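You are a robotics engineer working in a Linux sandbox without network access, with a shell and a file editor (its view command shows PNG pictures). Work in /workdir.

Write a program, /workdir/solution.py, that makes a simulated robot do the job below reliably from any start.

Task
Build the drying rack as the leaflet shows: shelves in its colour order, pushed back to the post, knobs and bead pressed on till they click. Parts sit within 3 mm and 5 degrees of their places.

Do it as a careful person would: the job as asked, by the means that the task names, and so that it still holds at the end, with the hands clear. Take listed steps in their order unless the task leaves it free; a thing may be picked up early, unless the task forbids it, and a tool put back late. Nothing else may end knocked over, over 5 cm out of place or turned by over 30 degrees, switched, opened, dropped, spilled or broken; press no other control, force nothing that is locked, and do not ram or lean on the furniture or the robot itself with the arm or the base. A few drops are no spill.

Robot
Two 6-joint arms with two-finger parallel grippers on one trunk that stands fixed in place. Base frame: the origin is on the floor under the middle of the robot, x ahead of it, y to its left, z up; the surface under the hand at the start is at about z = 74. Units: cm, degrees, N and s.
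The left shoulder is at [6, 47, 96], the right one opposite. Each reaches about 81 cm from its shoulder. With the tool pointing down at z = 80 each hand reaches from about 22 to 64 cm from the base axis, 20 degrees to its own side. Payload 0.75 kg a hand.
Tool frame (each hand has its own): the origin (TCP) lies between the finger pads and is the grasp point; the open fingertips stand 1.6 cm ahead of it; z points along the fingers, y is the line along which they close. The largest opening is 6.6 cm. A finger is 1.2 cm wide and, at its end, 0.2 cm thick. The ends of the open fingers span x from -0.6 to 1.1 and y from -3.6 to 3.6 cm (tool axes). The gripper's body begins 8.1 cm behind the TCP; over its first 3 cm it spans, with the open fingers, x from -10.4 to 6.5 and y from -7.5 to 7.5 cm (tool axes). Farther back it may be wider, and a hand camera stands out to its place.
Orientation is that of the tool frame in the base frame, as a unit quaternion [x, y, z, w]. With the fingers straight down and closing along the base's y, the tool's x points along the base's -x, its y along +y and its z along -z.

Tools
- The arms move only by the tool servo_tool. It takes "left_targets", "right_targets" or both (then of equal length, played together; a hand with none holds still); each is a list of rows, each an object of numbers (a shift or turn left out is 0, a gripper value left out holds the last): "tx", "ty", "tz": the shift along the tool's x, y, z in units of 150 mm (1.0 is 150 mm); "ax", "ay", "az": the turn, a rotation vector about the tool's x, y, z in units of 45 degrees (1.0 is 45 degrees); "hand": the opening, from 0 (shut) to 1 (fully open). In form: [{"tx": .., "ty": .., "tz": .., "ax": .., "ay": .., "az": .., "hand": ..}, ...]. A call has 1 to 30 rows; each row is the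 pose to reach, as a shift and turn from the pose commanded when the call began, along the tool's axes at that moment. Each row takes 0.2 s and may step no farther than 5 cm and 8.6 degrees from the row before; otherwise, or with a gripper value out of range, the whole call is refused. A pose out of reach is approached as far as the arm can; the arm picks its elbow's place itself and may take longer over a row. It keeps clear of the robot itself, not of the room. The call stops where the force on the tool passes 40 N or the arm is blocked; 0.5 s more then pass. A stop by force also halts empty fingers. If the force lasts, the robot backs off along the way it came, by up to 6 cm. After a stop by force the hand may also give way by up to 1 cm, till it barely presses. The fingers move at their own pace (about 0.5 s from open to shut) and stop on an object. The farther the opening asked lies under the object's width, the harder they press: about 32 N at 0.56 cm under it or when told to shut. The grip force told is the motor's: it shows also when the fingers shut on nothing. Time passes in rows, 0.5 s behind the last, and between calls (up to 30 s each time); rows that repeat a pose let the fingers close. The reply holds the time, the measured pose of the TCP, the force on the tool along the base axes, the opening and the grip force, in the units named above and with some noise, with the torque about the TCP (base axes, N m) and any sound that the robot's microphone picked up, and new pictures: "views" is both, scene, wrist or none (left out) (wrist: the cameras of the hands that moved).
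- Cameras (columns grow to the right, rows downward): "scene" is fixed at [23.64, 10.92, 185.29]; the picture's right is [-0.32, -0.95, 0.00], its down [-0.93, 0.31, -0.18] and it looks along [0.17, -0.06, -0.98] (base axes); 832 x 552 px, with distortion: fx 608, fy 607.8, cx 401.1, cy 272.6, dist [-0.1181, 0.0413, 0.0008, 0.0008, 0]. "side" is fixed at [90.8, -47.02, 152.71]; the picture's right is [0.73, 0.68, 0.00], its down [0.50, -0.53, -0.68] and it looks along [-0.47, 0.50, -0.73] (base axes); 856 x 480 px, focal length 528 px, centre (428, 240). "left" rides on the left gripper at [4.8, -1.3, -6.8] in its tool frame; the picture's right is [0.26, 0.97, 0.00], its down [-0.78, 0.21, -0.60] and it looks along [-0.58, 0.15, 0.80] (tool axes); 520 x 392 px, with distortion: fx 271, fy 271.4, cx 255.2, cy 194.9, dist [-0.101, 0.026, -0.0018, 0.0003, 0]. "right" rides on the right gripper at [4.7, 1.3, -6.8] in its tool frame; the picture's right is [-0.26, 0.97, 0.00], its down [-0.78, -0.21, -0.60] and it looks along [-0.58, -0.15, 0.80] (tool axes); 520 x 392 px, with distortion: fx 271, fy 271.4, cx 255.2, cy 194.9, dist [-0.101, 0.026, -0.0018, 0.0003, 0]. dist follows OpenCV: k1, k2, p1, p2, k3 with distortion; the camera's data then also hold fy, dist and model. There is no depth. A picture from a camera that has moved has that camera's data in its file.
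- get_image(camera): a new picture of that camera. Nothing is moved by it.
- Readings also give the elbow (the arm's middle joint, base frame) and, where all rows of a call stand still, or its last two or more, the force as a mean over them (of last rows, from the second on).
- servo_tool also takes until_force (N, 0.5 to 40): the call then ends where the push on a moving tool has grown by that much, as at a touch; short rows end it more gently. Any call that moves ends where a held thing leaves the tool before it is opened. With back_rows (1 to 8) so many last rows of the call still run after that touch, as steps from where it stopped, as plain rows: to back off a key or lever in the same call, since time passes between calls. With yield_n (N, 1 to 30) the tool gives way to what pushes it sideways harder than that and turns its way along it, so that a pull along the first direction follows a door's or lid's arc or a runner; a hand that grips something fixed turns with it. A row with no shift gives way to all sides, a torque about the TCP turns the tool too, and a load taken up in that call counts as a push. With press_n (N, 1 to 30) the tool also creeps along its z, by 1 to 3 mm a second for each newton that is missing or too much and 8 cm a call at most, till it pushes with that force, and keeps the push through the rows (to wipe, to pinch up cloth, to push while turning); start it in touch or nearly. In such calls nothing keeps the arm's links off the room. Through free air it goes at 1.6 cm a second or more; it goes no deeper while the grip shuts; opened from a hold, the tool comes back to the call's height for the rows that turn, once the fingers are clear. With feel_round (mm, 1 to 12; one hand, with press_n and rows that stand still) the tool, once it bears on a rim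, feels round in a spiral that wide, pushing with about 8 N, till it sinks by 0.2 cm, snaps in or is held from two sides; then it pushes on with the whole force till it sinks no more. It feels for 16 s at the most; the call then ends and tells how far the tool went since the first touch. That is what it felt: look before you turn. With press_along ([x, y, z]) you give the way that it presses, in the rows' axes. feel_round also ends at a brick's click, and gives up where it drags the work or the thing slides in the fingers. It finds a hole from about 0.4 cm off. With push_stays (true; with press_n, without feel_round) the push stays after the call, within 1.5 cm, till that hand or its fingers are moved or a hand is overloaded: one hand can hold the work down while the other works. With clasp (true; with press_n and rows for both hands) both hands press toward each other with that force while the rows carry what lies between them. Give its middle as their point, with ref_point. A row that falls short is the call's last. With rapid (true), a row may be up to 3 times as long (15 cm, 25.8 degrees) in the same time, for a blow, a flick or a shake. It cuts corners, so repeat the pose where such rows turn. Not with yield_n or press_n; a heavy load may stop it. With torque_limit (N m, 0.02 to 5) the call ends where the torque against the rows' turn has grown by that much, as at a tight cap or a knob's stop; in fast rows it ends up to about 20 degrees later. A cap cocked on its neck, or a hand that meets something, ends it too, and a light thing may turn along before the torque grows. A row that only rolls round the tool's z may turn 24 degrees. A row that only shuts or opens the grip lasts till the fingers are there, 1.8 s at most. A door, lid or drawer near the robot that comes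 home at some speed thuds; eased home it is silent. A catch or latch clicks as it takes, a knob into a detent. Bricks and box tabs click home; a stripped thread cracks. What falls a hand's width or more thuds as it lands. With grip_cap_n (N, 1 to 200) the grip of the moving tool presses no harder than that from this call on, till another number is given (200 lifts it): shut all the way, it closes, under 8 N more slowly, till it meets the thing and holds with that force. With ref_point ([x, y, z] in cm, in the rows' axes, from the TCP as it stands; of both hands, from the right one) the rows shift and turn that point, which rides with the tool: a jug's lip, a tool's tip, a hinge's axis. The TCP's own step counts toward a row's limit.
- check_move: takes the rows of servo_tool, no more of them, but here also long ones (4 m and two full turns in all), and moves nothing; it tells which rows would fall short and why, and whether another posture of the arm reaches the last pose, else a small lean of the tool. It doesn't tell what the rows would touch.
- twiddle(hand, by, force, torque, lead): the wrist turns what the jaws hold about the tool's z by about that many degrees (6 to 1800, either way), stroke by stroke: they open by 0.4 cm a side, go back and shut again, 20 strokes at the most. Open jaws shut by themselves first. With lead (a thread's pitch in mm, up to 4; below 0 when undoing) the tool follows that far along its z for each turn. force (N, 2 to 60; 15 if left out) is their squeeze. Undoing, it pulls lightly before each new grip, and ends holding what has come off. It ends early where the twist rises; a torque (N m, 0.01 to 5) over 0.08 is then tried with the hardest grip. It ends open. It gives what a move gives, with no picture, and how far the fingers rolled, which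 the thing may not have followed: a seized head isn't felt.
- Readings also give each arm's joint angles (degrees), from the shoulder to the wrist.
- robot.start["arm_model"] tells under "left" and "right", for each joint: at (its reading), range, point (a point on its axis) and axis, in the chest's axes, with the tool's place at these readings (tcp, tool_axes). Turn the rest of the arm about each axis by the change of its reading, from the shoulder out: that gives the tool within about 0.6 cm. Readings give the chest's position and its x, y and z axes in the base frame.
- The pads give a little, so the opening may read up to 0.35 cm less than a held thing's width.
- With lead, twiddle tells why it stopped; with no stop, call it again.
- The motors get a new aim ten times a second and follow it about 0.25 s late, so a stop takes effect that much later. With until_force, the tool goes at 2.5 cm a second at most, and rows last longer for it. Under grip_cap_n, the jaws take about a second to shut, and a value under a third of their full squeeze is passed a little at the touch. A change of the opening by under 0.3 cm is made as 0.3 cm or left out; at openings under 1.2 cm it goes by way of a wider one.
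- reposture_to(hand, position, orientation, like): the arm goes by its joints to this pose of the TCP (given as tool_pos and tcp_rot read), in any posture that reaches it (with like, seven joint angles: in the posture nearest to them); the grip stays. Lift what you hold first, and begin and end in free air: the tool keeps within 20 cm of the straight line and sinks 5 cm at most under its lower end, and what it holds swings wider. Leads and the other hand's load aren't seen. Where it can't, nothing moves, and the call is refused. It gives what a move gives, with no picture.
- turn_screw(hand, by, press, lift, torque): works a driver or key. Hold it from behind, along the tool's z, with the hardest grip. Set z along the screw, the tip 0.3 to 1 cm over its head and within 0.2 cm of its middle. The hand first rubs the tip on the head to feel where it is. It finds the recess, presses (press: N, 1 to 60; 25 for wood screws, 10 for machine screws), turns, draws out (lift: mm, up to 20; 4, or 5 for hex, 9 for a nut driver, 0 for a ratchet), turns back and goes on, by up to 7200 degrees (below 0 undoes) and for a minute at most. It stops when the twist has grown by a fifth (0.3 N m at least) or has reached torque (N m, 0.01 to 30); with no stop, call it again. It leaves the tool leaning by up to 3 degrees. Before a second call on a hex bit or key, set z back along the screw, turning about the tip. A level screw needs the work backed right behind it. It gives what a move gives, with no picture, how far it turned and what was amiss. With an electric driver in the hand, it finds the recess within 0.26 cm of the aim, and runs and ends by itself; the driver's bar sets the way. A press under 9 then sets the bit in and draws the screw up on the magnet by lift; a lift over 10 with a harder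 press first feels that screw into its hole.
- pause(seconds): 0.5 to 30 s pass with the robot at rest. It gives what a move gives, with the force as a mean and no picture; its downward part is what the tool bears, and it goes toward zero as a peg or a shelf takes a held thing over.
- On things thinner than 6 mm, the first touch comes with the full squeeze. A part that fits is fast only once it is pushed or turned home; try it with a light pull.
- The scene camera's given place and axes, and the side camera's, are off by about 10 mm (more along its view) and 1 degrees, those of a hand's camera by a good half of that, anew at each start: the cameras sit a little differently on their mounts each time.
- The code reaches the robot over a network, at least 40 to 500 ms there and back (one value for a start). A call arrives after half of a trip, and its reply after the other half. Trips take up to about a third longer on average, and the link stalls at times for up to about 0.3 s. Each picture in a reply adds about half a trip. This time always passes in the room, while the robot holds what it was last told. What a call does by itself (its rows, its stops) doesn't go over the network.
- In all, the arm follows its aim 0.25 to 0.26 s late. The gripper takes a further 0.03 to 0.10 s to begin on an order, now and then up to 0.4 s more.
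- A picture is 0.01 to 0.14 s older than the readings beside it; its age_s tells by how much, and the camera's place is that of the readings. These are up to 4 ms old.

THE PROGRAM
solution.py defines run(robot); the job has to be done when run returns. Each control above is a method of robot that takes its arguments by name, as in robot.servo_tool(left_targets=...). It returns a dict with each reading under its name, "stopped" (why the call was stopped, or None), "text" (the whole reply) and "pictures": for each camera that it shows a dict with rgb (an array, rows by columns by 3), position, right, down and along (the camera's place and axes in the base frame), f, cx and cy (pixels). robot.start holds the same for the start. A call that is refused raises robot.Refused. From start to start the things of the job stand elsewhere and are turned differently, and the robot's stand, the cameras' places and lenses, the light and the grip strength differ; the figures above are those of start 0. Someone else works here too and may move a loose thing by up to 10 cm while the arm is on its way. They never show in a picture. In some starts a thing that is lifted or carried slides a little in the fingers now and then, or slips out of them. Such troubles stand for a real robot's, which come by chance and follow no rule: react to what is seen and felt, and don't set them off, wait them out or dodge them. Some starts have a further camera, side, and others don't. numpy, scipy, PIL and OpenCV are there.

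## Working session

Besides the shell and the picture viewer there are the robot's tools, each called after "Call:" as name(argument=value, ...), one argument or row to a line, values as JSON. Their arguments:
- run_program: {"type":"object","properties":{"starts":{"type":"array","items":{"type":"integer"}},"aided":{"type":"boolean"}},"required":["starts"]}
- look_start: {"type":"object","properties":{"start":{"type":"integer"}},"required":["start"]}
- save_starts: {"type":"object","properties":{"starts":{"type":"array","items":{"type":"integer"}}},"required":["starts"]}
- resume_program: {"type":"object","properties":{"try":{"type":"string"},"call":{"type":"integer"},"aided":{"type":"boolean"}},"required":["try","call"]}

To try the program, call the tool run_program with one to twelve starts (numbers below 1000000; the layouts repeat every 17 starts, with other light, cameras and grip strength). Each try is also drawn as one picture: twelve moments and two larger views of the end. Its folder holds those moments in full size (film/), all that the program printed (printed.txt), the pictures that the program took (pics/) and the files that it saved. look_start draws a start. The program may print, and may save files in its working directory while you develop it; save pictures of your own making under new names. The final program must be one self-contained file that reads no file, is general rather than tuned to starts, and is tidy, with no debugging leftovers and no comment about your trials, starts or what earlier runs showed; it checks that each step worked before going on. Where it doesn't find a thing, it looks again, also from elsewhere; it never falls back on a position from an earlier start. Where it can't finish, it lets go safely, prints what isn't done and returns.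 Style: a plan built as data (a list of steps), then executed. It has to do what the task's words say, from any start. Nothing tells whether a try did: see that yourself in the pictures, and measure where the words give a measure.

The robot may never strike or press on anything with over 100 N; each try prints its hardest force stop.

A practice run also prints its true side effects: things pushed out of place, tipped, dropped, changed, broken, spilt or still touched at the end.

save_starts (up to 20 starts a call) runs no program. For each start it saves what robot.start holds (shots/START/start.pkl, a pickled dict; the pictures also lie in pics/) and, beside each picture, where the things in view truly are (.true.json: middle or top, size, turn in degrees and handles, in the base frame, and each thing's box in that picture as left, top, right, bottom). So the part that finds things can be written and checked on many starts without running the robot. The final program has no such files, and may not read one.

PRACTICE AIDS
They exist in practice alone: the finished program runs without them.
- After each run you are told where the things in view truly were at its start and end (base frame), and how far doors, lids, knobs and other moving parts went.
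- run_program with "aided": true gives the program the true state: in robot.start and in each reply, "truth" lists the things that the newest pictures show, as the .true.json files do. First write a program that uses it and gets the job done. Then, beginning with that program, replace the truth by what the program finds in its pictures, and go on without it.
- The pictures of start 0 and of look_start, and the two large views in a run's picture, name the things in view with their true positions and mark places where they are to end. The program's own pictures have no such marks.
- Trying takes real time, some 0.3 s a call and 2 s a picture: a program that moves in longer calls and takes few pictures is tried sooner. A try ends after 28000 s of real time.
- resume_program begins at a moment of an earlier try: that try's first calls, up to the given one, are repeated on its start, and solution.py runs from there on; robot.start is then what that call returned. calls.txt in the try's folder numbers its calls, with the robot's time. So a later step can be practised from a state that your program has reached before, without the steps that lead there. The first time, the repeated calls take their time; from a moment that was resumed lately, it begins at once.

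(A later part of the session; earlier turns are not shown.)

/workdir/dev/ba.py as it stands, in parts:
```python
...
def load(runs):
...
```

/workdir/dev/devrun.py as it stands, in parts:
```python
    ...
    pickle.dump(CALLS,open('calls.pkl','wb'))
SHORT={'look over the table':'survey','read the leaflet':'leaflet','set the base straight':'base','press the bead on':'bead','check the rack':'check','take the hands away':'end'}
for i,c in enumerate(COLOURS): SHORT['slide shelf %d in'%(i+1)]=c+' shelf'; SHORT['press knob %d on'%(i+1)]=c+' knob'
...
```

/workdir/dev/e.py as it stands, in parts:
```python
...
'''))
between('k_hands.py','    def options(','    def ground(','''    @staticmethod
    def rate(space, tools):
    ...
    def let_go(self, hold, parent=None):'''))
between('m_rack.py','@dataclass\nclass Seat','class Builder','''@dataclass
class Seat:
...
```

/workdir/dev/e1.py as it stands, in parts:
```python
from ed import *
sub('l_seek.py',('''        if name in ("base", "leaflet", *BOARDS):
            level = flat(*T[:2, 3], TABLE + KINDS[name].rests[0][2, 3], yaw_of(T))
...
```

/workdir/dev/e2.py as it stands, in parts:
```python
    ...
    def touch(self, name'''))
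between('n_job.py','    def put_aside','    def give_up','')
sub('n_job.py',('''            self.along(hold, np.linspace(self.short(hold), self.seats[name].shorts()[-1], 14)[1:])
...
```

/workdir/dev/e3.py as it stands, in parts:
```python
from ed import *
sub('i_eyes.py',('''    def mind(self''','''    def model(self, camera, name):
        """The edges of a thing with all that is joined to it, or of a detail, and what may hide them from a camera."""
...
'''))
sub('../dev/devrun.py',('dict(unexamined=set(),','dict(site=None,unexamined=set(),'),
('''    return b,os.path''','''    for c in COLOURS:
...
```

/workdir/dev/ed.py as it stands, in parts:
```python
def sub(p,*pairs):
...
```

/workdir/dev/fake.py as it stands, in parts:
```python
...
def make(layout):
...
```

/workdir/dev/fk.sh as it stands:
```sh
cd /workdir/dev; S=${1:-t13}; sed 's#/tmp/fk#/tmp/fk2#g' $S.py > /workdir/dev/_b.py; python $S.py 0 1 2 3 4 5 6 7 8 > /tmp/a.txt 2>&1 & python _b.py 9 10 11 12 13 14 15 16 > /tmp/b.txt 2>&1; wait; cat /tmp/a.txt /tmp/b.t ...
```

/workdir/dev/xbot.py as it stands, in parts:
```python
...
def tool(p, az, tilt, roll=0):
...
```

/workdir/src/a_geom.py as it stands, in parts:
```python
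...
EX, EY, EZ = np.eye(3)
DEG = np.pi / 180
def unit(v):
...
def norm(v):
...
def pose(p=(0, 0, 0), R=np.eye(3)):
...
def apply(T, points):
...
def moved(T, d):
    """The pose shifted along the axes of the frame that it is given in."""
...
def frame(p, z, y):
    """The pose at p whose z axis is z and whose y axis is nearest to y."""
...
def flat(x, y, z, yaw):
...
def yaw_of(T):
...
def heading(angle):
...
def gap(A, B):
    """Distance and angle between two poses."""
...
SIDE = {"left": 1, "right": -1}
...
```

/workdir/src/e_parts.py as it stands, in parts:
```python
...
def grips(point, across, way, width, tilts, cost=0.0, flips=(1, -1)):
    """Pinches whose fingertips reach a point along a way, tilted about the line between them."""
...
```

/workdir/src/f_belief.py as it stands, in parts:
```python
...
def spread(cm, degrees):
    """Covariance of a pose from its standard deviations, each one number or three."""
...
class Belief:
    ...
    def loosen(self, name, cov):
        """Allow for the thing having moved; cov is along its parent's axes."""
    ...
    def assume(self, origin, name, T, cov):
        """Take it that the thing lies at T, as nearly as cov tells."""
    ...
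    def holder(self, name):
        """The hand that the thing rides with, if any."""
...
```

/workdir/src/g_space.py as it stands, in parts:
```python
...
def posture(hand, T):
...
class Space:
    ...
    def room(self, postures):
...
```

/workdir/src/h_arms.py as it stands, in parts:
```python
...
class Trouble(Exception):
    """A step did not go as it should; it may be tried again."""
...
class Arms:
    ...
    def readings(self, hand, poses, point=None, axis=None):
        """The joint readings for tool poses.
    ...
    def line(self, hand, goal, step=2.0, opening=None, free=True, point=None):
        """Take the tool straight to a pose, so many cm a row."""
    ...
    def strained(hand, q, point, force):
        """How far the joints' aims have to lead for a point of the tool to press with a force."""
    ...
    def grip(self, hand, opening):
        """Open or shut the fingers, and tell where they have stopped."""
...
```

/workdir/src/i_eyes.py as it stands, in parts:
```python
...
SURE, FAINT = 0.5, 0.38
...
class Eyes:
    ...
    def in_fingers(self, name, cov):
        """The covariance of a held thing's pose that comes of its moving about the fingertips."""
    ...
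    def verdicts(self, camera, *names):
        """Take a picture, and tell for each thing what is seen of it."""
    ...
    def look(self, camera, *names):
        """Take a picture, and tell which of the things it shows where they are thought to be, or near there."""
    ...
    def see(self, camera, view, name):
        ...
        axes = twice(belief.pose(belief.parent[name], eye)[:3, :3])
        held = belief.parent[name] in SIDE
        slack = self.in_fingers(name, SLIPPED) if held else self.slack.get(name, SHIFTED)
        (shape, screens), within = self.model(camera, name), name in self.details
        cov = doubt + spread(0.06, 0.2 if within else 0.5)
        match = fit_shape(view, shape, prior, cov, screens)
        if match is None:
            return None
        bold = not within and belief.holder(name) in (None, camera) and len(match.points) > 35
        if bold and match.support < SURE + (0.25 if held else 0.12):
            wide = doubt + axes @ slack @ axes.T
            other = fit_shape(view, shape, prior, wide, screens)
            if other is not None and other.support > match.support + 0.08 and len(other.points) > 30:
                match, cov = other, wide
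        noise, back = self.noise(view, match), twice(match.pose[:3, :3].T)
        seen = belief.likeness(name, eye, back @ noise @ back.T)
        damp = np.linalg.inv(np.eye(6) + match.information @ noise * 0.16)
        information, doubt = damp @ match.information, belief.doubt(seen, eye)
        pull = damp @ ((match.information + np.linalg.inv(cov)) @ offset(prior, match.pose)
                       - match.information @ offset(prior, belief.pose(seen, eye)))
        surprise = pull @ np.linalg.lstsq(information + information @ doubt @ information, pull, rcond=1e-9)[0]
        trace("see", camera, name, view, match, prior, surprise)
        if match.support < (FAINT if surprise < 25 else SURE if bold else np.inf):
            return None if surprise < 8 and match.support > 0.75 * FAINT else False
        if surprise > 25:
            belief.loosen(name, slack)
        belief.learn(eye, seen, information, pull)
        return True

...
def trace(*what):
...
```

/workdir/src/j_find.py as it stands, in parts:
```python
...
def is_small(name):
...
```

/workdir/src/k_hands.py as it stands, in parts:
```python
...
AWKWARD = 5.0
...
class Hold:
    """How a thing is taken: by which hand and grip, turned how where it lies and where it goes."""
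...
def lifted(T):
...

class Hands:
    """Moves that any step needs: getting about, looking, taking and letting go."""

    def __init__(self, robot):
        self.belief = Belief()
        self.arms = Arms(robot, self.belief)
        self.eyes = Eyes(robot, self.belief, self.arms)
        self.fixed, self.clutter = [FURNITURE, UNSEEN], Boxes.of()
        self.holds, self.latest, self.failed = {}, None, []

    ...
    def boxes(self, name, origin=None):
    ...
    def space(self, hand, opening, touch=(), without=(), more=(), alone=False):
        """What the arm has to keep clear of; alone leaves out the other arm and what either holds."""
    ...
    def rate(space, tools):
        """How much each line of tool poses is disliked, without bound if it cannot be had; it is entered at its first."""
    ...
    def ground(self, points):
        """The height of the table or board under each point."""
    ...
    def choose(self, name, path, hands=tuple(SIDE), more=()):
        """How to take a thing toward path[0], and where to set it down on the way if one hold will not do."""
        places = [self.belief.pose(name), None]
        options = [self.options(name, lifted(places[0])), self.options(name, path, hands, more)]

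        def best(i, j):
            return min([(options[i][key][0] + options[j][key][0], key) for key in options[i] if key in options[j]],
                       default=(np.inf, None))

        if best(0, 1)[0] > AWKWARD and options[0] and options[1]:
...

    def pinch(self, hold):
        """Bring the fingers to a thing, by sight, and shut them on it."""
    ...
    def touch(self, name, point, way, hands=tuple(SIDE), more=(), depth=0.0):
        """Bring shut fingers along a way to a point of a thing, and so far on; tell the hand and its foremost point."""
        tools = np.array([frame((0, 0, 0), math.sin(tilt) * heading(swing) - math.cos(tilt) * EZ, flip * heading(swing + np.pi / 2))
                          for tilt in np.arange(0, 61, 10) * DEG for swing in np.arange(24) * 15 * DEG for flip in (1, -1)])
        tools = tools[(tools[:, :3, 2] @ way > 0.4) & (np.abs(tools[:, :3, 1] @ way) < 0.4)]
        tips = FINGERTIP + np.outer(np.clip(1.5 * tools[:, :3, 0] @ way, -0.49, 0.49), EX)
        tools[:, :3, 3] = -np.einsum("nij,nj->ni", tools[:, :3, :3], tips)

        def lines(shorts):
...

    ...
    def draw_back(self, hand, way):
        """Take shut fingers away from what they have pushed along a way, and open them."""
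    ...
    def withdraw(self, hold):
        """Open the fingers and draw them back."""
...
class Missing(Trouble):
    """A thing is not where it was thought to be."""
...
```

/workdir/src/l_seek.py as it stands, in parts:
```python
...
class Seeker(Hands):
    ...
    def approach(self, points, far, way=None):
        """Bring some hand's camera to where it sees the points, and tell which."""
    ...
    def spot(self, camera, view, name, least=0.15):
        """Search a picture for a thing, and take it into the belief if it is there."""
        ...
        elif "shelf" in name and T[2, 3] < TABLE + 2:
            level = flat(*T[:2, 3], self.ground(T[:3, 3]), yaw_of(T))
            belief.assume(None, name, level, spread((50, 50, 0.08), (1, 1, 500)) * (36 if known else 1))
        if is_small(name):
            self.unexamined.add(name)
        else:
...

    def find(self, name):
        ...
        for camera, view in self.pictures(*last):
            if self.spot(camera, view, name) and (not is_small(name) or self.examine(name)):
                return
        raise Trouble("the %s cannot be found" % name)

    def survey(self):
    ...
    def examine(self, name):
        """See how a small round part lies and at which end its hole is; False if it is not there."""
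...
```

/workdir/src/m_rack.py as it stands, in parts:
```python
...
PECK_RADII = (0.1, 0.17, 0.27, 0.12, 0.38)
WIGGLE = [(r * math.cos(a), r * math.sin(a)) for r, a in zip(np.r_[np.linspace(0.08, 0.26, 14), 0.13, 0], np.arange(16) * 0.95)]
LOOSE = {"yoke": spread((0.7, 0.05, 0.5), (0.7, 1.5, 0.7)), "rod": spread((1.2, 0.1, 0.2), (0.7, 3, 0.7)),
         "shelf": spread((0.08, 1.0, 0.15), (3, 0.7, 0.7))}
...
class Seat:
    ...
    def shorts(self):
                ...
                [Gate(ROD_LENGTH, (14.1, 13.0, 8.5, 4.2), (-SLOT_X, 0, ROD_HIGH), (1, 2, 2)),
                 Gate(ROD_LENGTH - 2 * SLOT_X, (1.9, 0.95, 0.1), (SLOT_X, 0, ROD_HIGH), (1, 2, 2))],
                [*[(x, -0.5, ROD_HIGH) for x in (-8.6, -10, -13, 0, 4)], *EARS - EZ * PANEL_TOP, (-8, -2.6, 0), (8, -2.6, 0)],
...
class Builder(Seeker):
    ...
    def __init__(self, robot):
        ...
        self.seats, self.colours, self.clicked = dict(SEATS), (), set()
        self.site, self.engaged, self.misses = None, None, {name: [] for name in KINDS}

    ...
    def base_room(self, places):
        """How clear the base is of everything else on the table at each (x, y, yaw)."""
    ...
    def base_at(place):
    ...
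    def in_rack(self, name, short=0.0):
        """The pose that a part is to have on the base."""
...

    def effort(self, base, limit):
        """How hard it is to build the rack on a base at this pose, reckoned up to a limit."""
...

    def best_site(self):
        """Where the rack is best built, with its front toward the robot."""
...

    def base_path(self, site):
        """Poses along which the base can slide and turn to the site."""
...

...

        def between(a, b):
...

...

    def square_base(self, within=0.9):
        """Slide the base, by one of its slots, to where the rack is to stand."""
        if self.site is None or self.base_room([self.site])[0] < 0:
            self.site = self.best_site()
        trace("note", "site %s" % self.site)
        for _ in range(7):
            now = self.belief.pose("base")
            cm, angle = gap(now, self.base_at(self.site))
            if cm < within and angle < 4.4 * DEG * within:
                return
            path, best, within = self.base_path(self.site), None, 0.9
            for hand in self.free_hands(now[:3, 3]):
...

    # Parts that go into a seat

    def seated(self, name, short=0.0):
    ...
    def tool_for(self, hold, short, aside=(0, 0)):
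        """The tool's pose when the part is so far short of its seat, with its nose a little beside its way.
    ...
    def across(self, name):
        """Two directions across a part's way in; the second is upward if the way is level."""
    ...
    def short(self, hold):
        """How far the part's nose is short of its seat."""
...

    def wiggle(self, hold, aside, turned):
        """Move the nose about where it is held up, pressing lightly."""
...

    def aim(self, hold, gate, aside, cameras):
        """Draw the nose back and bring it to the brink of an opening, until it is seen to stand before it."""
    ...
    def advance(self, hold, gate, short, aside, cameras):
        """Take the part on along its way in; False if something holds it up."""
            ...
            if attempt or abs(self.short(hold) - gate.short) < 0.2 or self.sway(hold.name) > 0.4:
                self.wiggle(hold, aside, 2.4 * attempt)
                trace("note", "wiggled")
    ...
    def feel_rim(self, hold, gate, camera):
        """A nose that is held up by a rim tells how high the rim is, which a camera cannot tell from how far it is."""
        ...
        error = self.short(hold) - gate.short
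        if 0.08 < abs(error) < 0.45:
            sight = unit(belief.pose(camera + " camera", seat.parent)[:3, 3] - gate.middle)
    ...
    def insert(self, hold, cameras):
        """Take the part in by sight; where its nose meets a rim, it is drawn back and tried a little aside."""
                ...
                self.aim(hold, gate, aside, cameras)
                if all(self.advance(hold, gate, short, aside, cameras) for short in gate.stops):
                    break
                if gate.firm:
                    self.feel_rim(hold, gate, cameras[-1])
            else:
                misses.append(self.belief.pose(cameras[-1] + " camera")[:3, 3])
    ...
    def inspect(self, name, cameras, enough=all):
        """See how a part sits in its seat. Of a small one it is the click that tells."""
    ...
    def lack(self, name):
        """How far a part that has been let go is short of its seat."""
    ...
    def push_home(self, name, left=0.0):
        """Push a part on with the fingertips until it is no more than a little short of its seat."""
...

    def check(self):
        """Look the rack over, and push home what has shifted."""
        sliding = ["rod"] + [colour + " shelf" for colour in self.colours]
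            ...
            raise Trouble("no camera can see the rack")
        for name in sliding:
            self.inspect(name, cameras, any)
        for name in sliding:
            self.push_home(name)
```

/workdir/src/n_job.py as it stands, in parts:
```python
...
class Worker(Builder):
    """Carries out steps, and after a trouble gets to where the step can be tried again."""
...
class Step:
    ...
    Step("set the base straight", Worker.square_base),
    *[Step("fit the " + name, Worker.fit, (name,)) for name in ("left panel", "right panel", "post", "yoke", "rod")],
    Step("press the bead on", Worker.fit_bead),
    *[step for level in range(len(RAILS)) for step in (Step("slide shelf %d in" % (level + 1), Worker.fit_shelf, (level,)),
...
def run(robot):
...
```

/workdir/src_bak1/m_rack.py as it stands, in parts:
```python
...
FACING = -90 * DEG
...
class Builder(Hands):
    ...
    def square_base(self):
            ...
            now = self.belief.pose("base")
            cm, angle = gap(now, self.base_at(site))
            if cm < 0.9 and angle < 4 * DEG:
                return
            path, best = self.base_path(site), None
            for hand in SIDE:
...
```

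```bash
cd /workdir/dev && cat > p3.py <<'EOF'
from ed import *
# --- eyes
sub('i_eyes.py',("""        bold = not within and belief.holder(name) in (None, camera) and len(match.points) > 35
        if bold and match.support < SURE + (0.25 if held else 0.12):
""","""        across = belief.holder(name) not in (None, camera)
        bold = not within and len(match.points) > 35 and not (across and is_small(name))
        if bold and match.support < SURE + (0 if across else 0.25 if held else 0.12):
"""),("""(FAINT if surprise < 25 else SURE if bold else np.inf)""","""(FAINT if surprise < 25 else SURE + 0.15 * across if bold else np.inf)"""),
("""            if other is not None and other.support > match.support + 0.08 and len(other.points) > 30:""",
 """            if other is not None and other.support > match.support + (0.2 if across else 0.08) and len(other.points) > 30:"""))
# --- seeking
sub('l_seek.py',("""            level = flat(*T[:2, 3], self.ground(T[:3, 3]), yaw_of(T))
            belief.assume(None, name, level, spread((50, 50, 0.08), (1, 1, 500)) * (36 if known else 1))
""","""            under = self.ground(apply(T, KINDS[name].shape.corners))
            level = flat(*T[:2, 3], under.max(), yaw_of(T))
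            belief.assume(None, name, level, spread((50, 50, 0.08), (1, 1, 500)) * (36 if known else 9 if np.ptp(under) else 1))
"""),
("""            if self.spot(camera, view, name) and (not is_small(name) or self.examine(name)):
                return
        raise Trouble("the %s cannot be found" % name)
""","""            if self.spot(camera, view, name) and (self.examine(name) if is_small(name) else not last or self.confirm(name)):
                return
        raise Trouble("the %s cannot be found" % name)

    def confirm(self, name):
        \"\"\"Look at a thing from near by; False if it is not there.\"\"\"
        T, shape = self.belief.pose(name), KINDS[name].shape
        hand = name not in ("leaflet", *BOARDS) and self.approach(apply(T, shape.corners[::len(shape.corners) // 6]), 24)
        if hand and self.eyes.verdicts(hand, name)[name] is False:
            self.decoys.append((name, apply(T, shape.centre)))
            return False
        return True
"""))
# --- hands
sub('k_hands.py',("""        places = [self.belief.pose(name), None]
""","""        corners = apply(self.belief.pose(name), KINDS[name].shape.corners)
        places = [moved(self.belief.pose(name), EZ * np.clip(np.max(self.ground(corners) - corners[:, 2]), 0, BOARD)), None]
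"""),
("""        tools = np.array([frame((0, 0, 0), math.sin(tilt) * heading(swing) - math.cos(tilt) * EZ, flip * heading(swing + np.pi / 2))
                          for tilt in np.arange(0, 61, 10) * DEG for swing in np.arange(24) * 15 * DEG for flip in (1, -1)])
        tools = tools[(tools[:, :3, 2] @ way > 0.4) & (np.abs(tools[:, :3, 1] @ way) < 0.4)]
        tips = FINGERTIP + np.outer(np.clip(1.5 * tools[:, :3, 0] @ way, -0.49, 0.49), EX)
        tools[:, :3, 3] = -np.einsum("nij,nj->ni", tools[:, :3, :3], tips)
""","""        tools, tips = pokes(way)
"""),
("""class Hands:
""","""def pokes(way):
    \"\"\"Poses in which shut fingers push along a way at the origin, and the foremost point of the tool in each.\"\"\"
    tools = np.array([frame((0, 0, 0), math.sin(tilt) * heading(swing) - math.cos(tilt) * EZ, flip * heading(swing + np.pi / 2))
                      for tilt in np.arange(0, 61, 10) * DEG for swing in np.arange(24) * 15 * DEG for flip in (1, -1)])
    tools = tools[(tools[:, :3, 2] @ way > 0.4) & (np.abs(tools[:, :3, 1] @ way) < 0.4)]
    tips = FINGERTIP + np.outer(np.clip(1.5 * tools[:, :3, 0] @ way, -0.49, 0.49), EX)
    tools[:, :3, 3] = -np.einsum("nij,nj->ni", tools[:, :3, :3], tips)
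    return tools, tips


class Hands:
"""))
# --- rack
between('m_rack.py','    def effort(self, base, limit):','    def base_path(self, site):','''    def effort(self, place, names, limit):
        """How hard it is to fit some parts to a base at this place, reckoned up to a limit."""
        total, base, order = 0.0, self.base_at(place), list(self.seats)
        for name in names:
            done = ["base"] + order[:order.index(name)]
            rack = [KINDS[other].boxes.at(base @ self.in_rack(other)) for other in done]
            path = [base @ self.in_rack(name, d) for d in self.seats[name].shorts()[::2]]
            putting = self.options(name, path, more=rack, without=done)
            taking = self.options(name, lifted(self.belief.pose(name)), more=rack, without=done) if putting else {}
            ways = [taking[key][0] + putting[key][0] for key in taking if key in putting]
            if putting and name not in SOCKETS:
                ways.append(AWKWARD + sum(min([cost for cost, _ in found.values()], default=0) for found in (taking, putting)))
            total += min(ways, default=AWKWARD * (4 if putting else 8)) * (2 if name == "post" else 1)
            if total > limit:
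                break
        return total

    def push_effort(self, place):
        """How hard it is to push the base back from a place."""
        base = self.base_at(place)
        tools = moved(pokes(base[:3, 1])[0], apply(base, BASE_FRONT) - 2.5 * base[:3, 1])[:, None]
        return 1.0 + 0.5 * min(self.rate(self.space(hand, 0, without=["base"], alone=True), tools).min() for hand in SIDE)

    def best_sites(self):
        """Where the base best stands, with its front toward the robot: while it takes its uprights, and from then on."""
        places = np.array([(x, y, FACING + a * DEG) for x in np.arange(42, 55, 1.5) for y in np.arange(-18, 18.1, 1.5)
                           for a in range(-32, 33, 8)])
        places = places[self.base_room(places) > 1.0]
        if not len(places):
            raise Trouble("there is no room for the base")
        x, y, yaw = places.T
        costs = ((x - 44) / 5) ** 2 + ((y - 1) / 8) ** 2 + ((yaw - FACING) / (25 * DEG)) ** 2
        least, best = np.inf, None
        for cost, last in sorted(zip(costs, places), key=lambda item: item[0])[:150]:
            if cost < least:
                cost += self.effort(last, ["yoke", "rod"] + [colour + " shelf" for colour in self.colours], least - cost)
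            for nearer in (0, 4, 7):
                first = last - nearer * heading(last[2] + np.pi / 2)
                if cost < least and self.base_room(np.linspace(first, last, 5)).min() > 1.0:
                    total = cost + (self.push_effort(first) if nearer else 0)
                    total += self.effort(first, list(SOCKETS)[::-1], least - total) if total < least else 0
                    if total < least:
                        least, best = total, (first, last)
        trace("note", "site cost %.1f nearer %.0f" % (least, norm(best[0] - best[1])))
        return best

''')
sub('m_rack.py',
("""        \"\"\"Slide the base, by one of its slots, to where the rack is to stand.\"\"\"
        if self.site is None or self.base_room([self.site])[0] < 0:
            self.site = self.best_site()
        trace("note", "site %s" % self.site)
""","""        \"\"\"Slide the base, by one of its slots, to its first site.\"\"\"
        if self.sites is None or self.base_room(self.sites).min() < 0:
            self.sites = self.best_sites()
        site = self.sites[0]
        trace("note", "site %s" % site)
"""),("gap(now, self.base_at(self.site))","gap(now, self.base_at(site))"),("self.base_path(self.site)","self.base_path(site)"),
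("self.site, self.engaged","self.sites, self.engaged"),
("""    # Parts that go into a seat
""","""    def push_base(self):
        \"\"\"Push the base back to its last site, where there is room before it for the shelves.\"\"\"
        for _ in range(4):
            base = self.belief.pose("base")
            way = unit(base[:3, 1] * [1, 1, 0])
            far = way @ (self.base_at(self.sites[1]) - base)[:3, 3]
            if far < 1.0:
                return
            hand, _ = self.touch("base", BASE_FRONT, way, depth=far + 0.2)
            self.belief.local["base"] = moved(self.belief.local["base"], way * far)
            self.belief.loosen("base", spread((0.4, 0.4, 0.02), (0.1, 0.1, 2.5)))
            self.draw_back(hand, way)
            if not self.eyes.look(hand, "base"):
                raise Missing("base")
        raise Trouble("the base did not come to its site")

    # Parts that go into a seat
"""),
("""WIGGLE = [(r * math.cos(a), r * math.sin(a)) for r, a in zip(np.r_[np.linspace(0.08, 0.26, 14), 0.13, 0], np.arange(16) * 0.95)]
""","""WIGGLE = np.r_[np.linspace(0.08, 0.26, 14), 0.13, 0]
BASE_FRONT = (0, -BASE[1], -0.8)
"""),
("""(1.9, 0.95, 0.1)""","""(1.9, 0.7)"""),
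("""                self.wiggle(hold, aside, 2.4 * attempt)""","""                self.wiggle(hold, gate, aside, 2.4 * attempt)"""),
("""        if 0.08 < abs(error) < 0.45:""","""        if 0.12 < error < 0.45:"""),
("""                if all(self.advance(hold, gate, short, aside, cameras) for short in gate.stops):
                    break
                if gate.firm:
                    self.feel_rim(hold, gate, cameras[-1])
""","""                if (all(self.advance(hold, gate, short, aside, cameras) for short in gate.stops)
                        or self.short(hold) < min(gate.stops[-1] + 0.55, gate.short - 0.6)):
                    break
                if gate.firm:
                    self.feel_rim(hold, gate, cameras[-1])
                    if self.space(hold.hand, hold.grip.width, alone=True).room([self.arms.posture(hold.hand)])[0] < -0.2:
                        raise Trouble("the %s has turned in the fingers" % hold.name)
"""),
("""        for name in sliding:
            self.push_home(name)
""","""        for name in sliding:
            if name != "rod":
                self.pull_back(name)
            self.push_home(name)
"""),
("""    def check(self):
""","""    def pull_back(self, name):
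        \"\"\"Draw a shelf that has gone too far and tips the post back to its seat, where the fingers can get at it.\"\"\"
        for _ in range(3):
            options = self.options(name, [self.belief.pose(name)]) if self.lack(name) < -0.19 else None
            if not options:
                return
            hand, number = min(options, key=lambda key: options[key][0])
            hold = Hold(name, hand, KINDS[name].grips[number], np.eye(4), np.eye(4))
            self.pinch(hold)
            step = self.way(name) * self.lack(name)
            self.arms.line(hand, moved(self.arms.tool(hand), step), 0.1, free=False, point=FINGERTIP)
            self.belief.local[name] = moved(self.belief.local[name], self.seats[name].way * self.lack(name))
            self.withdraw(hold)
            self.arms.grip(hand, OPEN)
            self.inspect(name, [hand])

    def check(self):
"""),
("""        \"\"\"Look the rack over, and push home what has shifted.\"\"\"""","""        \"\"\"Look the rack over, and set right what has shifted.\"\"\""""))
between('m_rack.py','    def wiggle(self','    def aim(self','''    def wiggle(self, hold, gate, aside, turned):
        """Move the nose about where it is held up, pressing lightly, and on a firm rim harder toward the end."""
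        name, hand = hold.name, hold.hand
        way, nose, middle = self.way(name), self.nose(hold), self.tool_for(hold, self.short(hold), aside)
        radii = np.insert(WIGGLE, -2, [0.24] * 10 * gate.firm)
        circles = np.array([radius * heading(0.95 * k + turned)[:2] for k, radius in enumerate(radii)])
        path = self.arms.readings(hand, moved(middle, circles @ self.across(name).T), nose, way)
        newtons = np.maximum(1.6, np.linspace(-2, 4.5, len(path)) * gate.firm)
        self.arms.run(hand, path + np.outer(newtons, self.arms.strained(hand, path[0], nose, way)), free=False)
        self.belief.loosen(name, self.eyes.in_fingers(name, spread((0.03, 0.005, 0.03), (0.1, 0.8, 0.1))))

''')
sub('n_job.py',("""    *[Step("fit the " + name, Worker.fit, (name,)) for name in ("left panel", "right panel", "post", "yoke", "rod")],
""","""    *[Step("fit the " + name, Worker.fit, (name,)) for name in ("left panel", "right panel", "post")],
    Step("make room for the shelves", Worker.push_base),
    *[Step("fit the " + name, Worker.fit, (name,)) for name in ("yoke", "rod")],
"""))
sub('../dev/devrun.py',("'check the rack':'check'","'make room for the shelves':'push','check the rack':'check'"))
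EOF
python p3.py && grep -n "def is_small" -A3 ../src/*.py && grep -n "def heading" -A3 ../src/a_geom.py && time bash fk.sh
```

```text
../src/j_find.py:27:def is_small(name):
../src/j_find.py-28-    return KINDS[name].shape.radius < 2
../src/j_find.py-29-
../src/j_find.py-30-
84:def heading(angle):
85-    return np.array([np.cos(angle), np.sin(angle), 0.0])
86-
87-
0 50s site 47 3 16 [cost 12.1 nearer 4] [yoke R 2.3, green R 0.1 stops 3] [] []
1 58s site 45 3 16 [cost 23.1 nearer 0] [blue L 0.1 stops 3, green R 0.2 stops 3, yellow L 3.5, red R 2.8] [] []
2 40s site 45 6 16 [cost 14.6 nearer 0] [yoke R 2.9, blue L 0.0 stops 3, blue knob L 6.4 stops 3, green R 3.2] [] []
3 86s site 45 14 15 [cost 22.0 nearer 0] [R R 3.2, yoke R 1.1 stops 3, bead R 2.8, blue L 0.1 stops 3, green R 0.0 stops 3, green R 2.4, yellow knob L 2.8] [] []
4 43s site 45 6 16 [cost 15.4 nearer 0] [yoke R 2.9, blue L 0.1 stops 3, red R 2.7] [] []
5 68s site 43 -9 -32 [cost 25.0 nearer 0] [post R 4.8, rod L 4.8, blue L 0.0 stops 3, yellow L 2.1] [] []
fit the rod: the rod cannot be taken to its place as it lies
crashed fit the rod KeyError(scene)
6 56s site 47 -9 -32 [cost 16.6 nearer 0] [L L 2.1, post R 3.1] [TROUBLE the rod cannot be taken to its place as it lies, "cene"] []
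slide 1 in: the blue cannot be taken to its place as it lies
crashed slide 1 in KeyError(scene)
7 57s site 44 -2 32 [cost 19.7 nearer 0] [L L 2.2, yoke R 2.3] [TROUBLE the blue cannot be taken to its place as it lies, "cene"] []
8 59s site 45 8 7 [cost 23.0 nearer 0] [yoke R 2.1, blue L 0.2 stops 3, green R 0.1 stops 3, yellow L 4.1, red R 0.0 stops 3] [] []
9 69s site 45 0 7 [cost 19.9 nearer 0] [post L 3.5, blue L 0.0 stops 3, yellow L 3.0] [] []
10 65s site 46 0 8 [cost 19.0 nearer 4] [post L 2.8, green R 0.1 stops 3, green knob R 3.1 stops 3, green knob L 3.0, yellow L 2.1] [] []
11 45s site 45 8 7 [cost 18.4 nearer 0] [yoke R 2.1, blue L 0.2 stops 3, yellow L 4.1, red R 0.0 stops 3] [] []
12 58s site 45 0 8 [cost 20.2 nearer 0] [post L 3.6, blue L 3.6, green R 0.1 stops 3, yellow knob L 2.1] [] []
13 68s site 45 0 8 [cost 16.2 nearer 0] [post L 3.6, blue L 0.0 stops 3] [] []
14 69s site 46 -7 -24 [cost 15.9 nearer 0] [rod L 2.9, blue L 0.0 stops 3, yellow knob L 2.2] [] []
15 69s site 45 0 8 [cost 22.1 nearer 0] [post L 3.6, blue L 0.0 stops 3, green R 1.9 stops 3] [] []
16 68s site 45 0 8 [cost 18.7 nearer 0] [post L 3.6, blue L 0.9 stops 3] [] []
real	8m37.856s
user	15m58.972s
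sys	0m48.545s
```

```bash
cd /workdir/dev && cat > t62.py <<'EOF'
from fake import *
os.makedirs('/tmp/fk',exist_ok=True); os.chdir('/tmp/fk')
def show(layout,sites):
    b=make(layout); print('layout',layout,[b.belief.pose(n)[:2,3] for n in BOARDS])
    for x,y,a in sites:
        last=np.array([x,y,FACING+a*DEG])
        print((x,y,a),'late',[round(float(b.effort(last,[n],99)),1) for n in ['yoke','rod']+[c+' shelf' for c in COLOURS]])
        for d in (0,3,5,7,9):
            first=last-d*heading(last[2]+np.pi/2)
            print('  ',d,'room %.1f'%b.base_room([first])[0],'push %.1f'%b.push_effort(first),[round(float(b.effort(first,[n],99)),1) for n in SOCKETS])
show(13,[(45,0,8),(45,0,0)]); show(7,[(45,0,8),(45,0,0)]); show(5,[(43.5,-9,-32),(45,-9,-8),(45,-10.5,0)]); show(6,[(45,-9,-24),(45,-9,-8)])
EOF
python t62.py
```

```text
layout 13 [array([44., 26.]), array([ 44., -32.])]
(45, 0, 8) late [1.3, 0.1, 5.1, 0.1, 0.1, 0.0]
   0 room 1.2 push 1.0 [1.0, 1.0, 7.2]
   3 room 1.6 push 2.6 [0.7, 0.9, 5.5]
   5 room 1.9 push inf [0.2, 0.2, 3.7]
   7 room 2.2 push inf [0.0, 0.0, 1.3]
   9 room 2.5 push inf [0.0, 0.0, 0.5]
(45, 0, 0) late [1.1, 0.1, 5.1, 0.1, 0.0, 0.0]
   0 room 2.2 push 1.0 [1.0, 1.0, 11.1]
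   3 room 2.2 push inf [0.8, 0.8, 5.8]
   5 room 2.2 push inf [0.1, 0.1, 5.5]
   7 room 2.2 push inf [0.0, 0.0, 1.7]
   9 room 2.2 push inf [0.0, 0.0, 0.6]
layout 7 [array([45.03, 27.16]), array([ 44., -32.])]
(45, 0, 8) late [1.3, 0.1, 6.7, 0.1, 0.1, 0.2]
   0 room -0.3 push 1.0 [1.0, 1.0, 7.2]
   3 room -1.4 push 2.6 [0.7, 0.9, 5.5]
   5 room -1.4 push inf [0.2, 0.2, 3.7]
   7 room -1.4 push inf [0.0, 0.0, 1.3]
   9 room -1.4 push inf [0.0, 0.0, 0.5]
(45, 0, 0) late [1.1, 0.1, 5.1, 0.1, 0.0, 0.4]
   0 room 0.8 push 1.0 [1.0, 1.0, 11.1]
   3 room -1.4 push inf [0.8, 0.8, 5.8]
   5 room -1.4 push inf [0.1, 0.1, 5.5]
   7 room -1.4 push inf [0.0, 0.0, 1.7]
   9 room -1.4 push inf [0.0, 0.0, 0.6]
layout 5 [array([44.03, 20.46]), array([ 44., -37.])]
(43.5, -9, -32) late [0.1, 3.3, 5.1, 0.1, 2.0, 0.0]
   0 room 1.5 push 1.0 [1.4, 0.0, 9.7]
   3 room 1.2 push 1.1 [0.8, 0.0, 10.4]
   5 room 0.1 push 2.2 [0.2, 0.0, 11.3]
   7 room -0.6 push inf [0.2, 0.0, 11.2]
   9 room -0.6 push inf [0.2, 0.0, 8.0]
(45, -9, -8) late [0.1, 1.1, 5.1, 0.1, 5.0, 0.0]
   0 room 3.0 push 1.0 [2.1, 0.0, 29.4]
   3 room 3.0 push 2.4 [1.5, 0.0, 9.8]
   5 room 3.0 push inf [1.2, 0.0, 8.4]
   7 room 3.0 push inf [0.4, 0.0, 5.4]
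   9 room 2.9 push inf [0.2, 0.0, 4.0]
(45, -10.5, 0) late [0.1, 1.1, 5.1, 0.1, 5.0, 0.0]
   0 room 2.5 push 1.1 [3.7, 0.0, 27.4]
   3 room 2.7 push inf [2.6, 0.0, 15.4]
   5 room 2.7 push inf [2.3, 0.0, 6.1]
   7 room 2.7 push inf [2.1, 0.0, 3.3]
   9 room 2.7 push inf [1.6, 0.0, 3.1]
layout 6 [array([44., 21.]), array([ 44., -37.])]
(45, -9, -24) late [0.1, 2.8, 0.9, 0.1, 0.7, 0.0]
   0 room 1.9 push 1.0 [1.8, 0.0, 8.7]
   3 room 1.8 push 1.0 [1.3, 0.0, 10.7]
   5 room 0.7 push 1.4 [0.4, 0.0, 40.0]
   7 room -0.4 push inf [0.2, 0.0, 12.3]
   9 room -1.4 push inf [0.2, 0.0, 8.4]
(45, -9, -8) late [0.1, 1.1, 5.1, 0.1, 1.0, 0.0]
   0 room 0.6 push 1.0 [2.2, 0.0, 27.3]
   3 room 0.3 push 2.4 [1.5, 0.0, 9.2]
   5 room 0.3 push inf [1.2, 0.0, 7.6]
   7 room 0.3 push inf [0.5, 0.0, 6.0]
   9 room 0.3 push inf [0.3, 0.0, 4.1]
```

```bash
cd /workdir && ls shots/7 shots/7/pics; python - <<'EOF'
import pickle,cv2,numpy as np
ims=[]
for l in (5,6,7,10,14,9):
    st=pickle.load(open(f'shots/{l}/start.pkl','rb')); im=st['pictures']['scene']['rgb'][...,::-1].copy(); cv2.putText(im,str(l),(10,30),0,1,(0,255,255),2); ims.append(im)
cv2.imwrite('v/m.jpg',np.vstack([np.hstack(ims[i:i+2]) for i in (0,2,4)]))
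EOF
```

```text
shots/7:
pics
start.pkl

shots/7/pics:
000_left.json
000_left.png
000_left.true.json
000_right.json
000_right.png
000_right.true.json
000_scene.json
000_scene.png
000_scene.true.json
000_side.json
000_side.png
000_side.true.json
```

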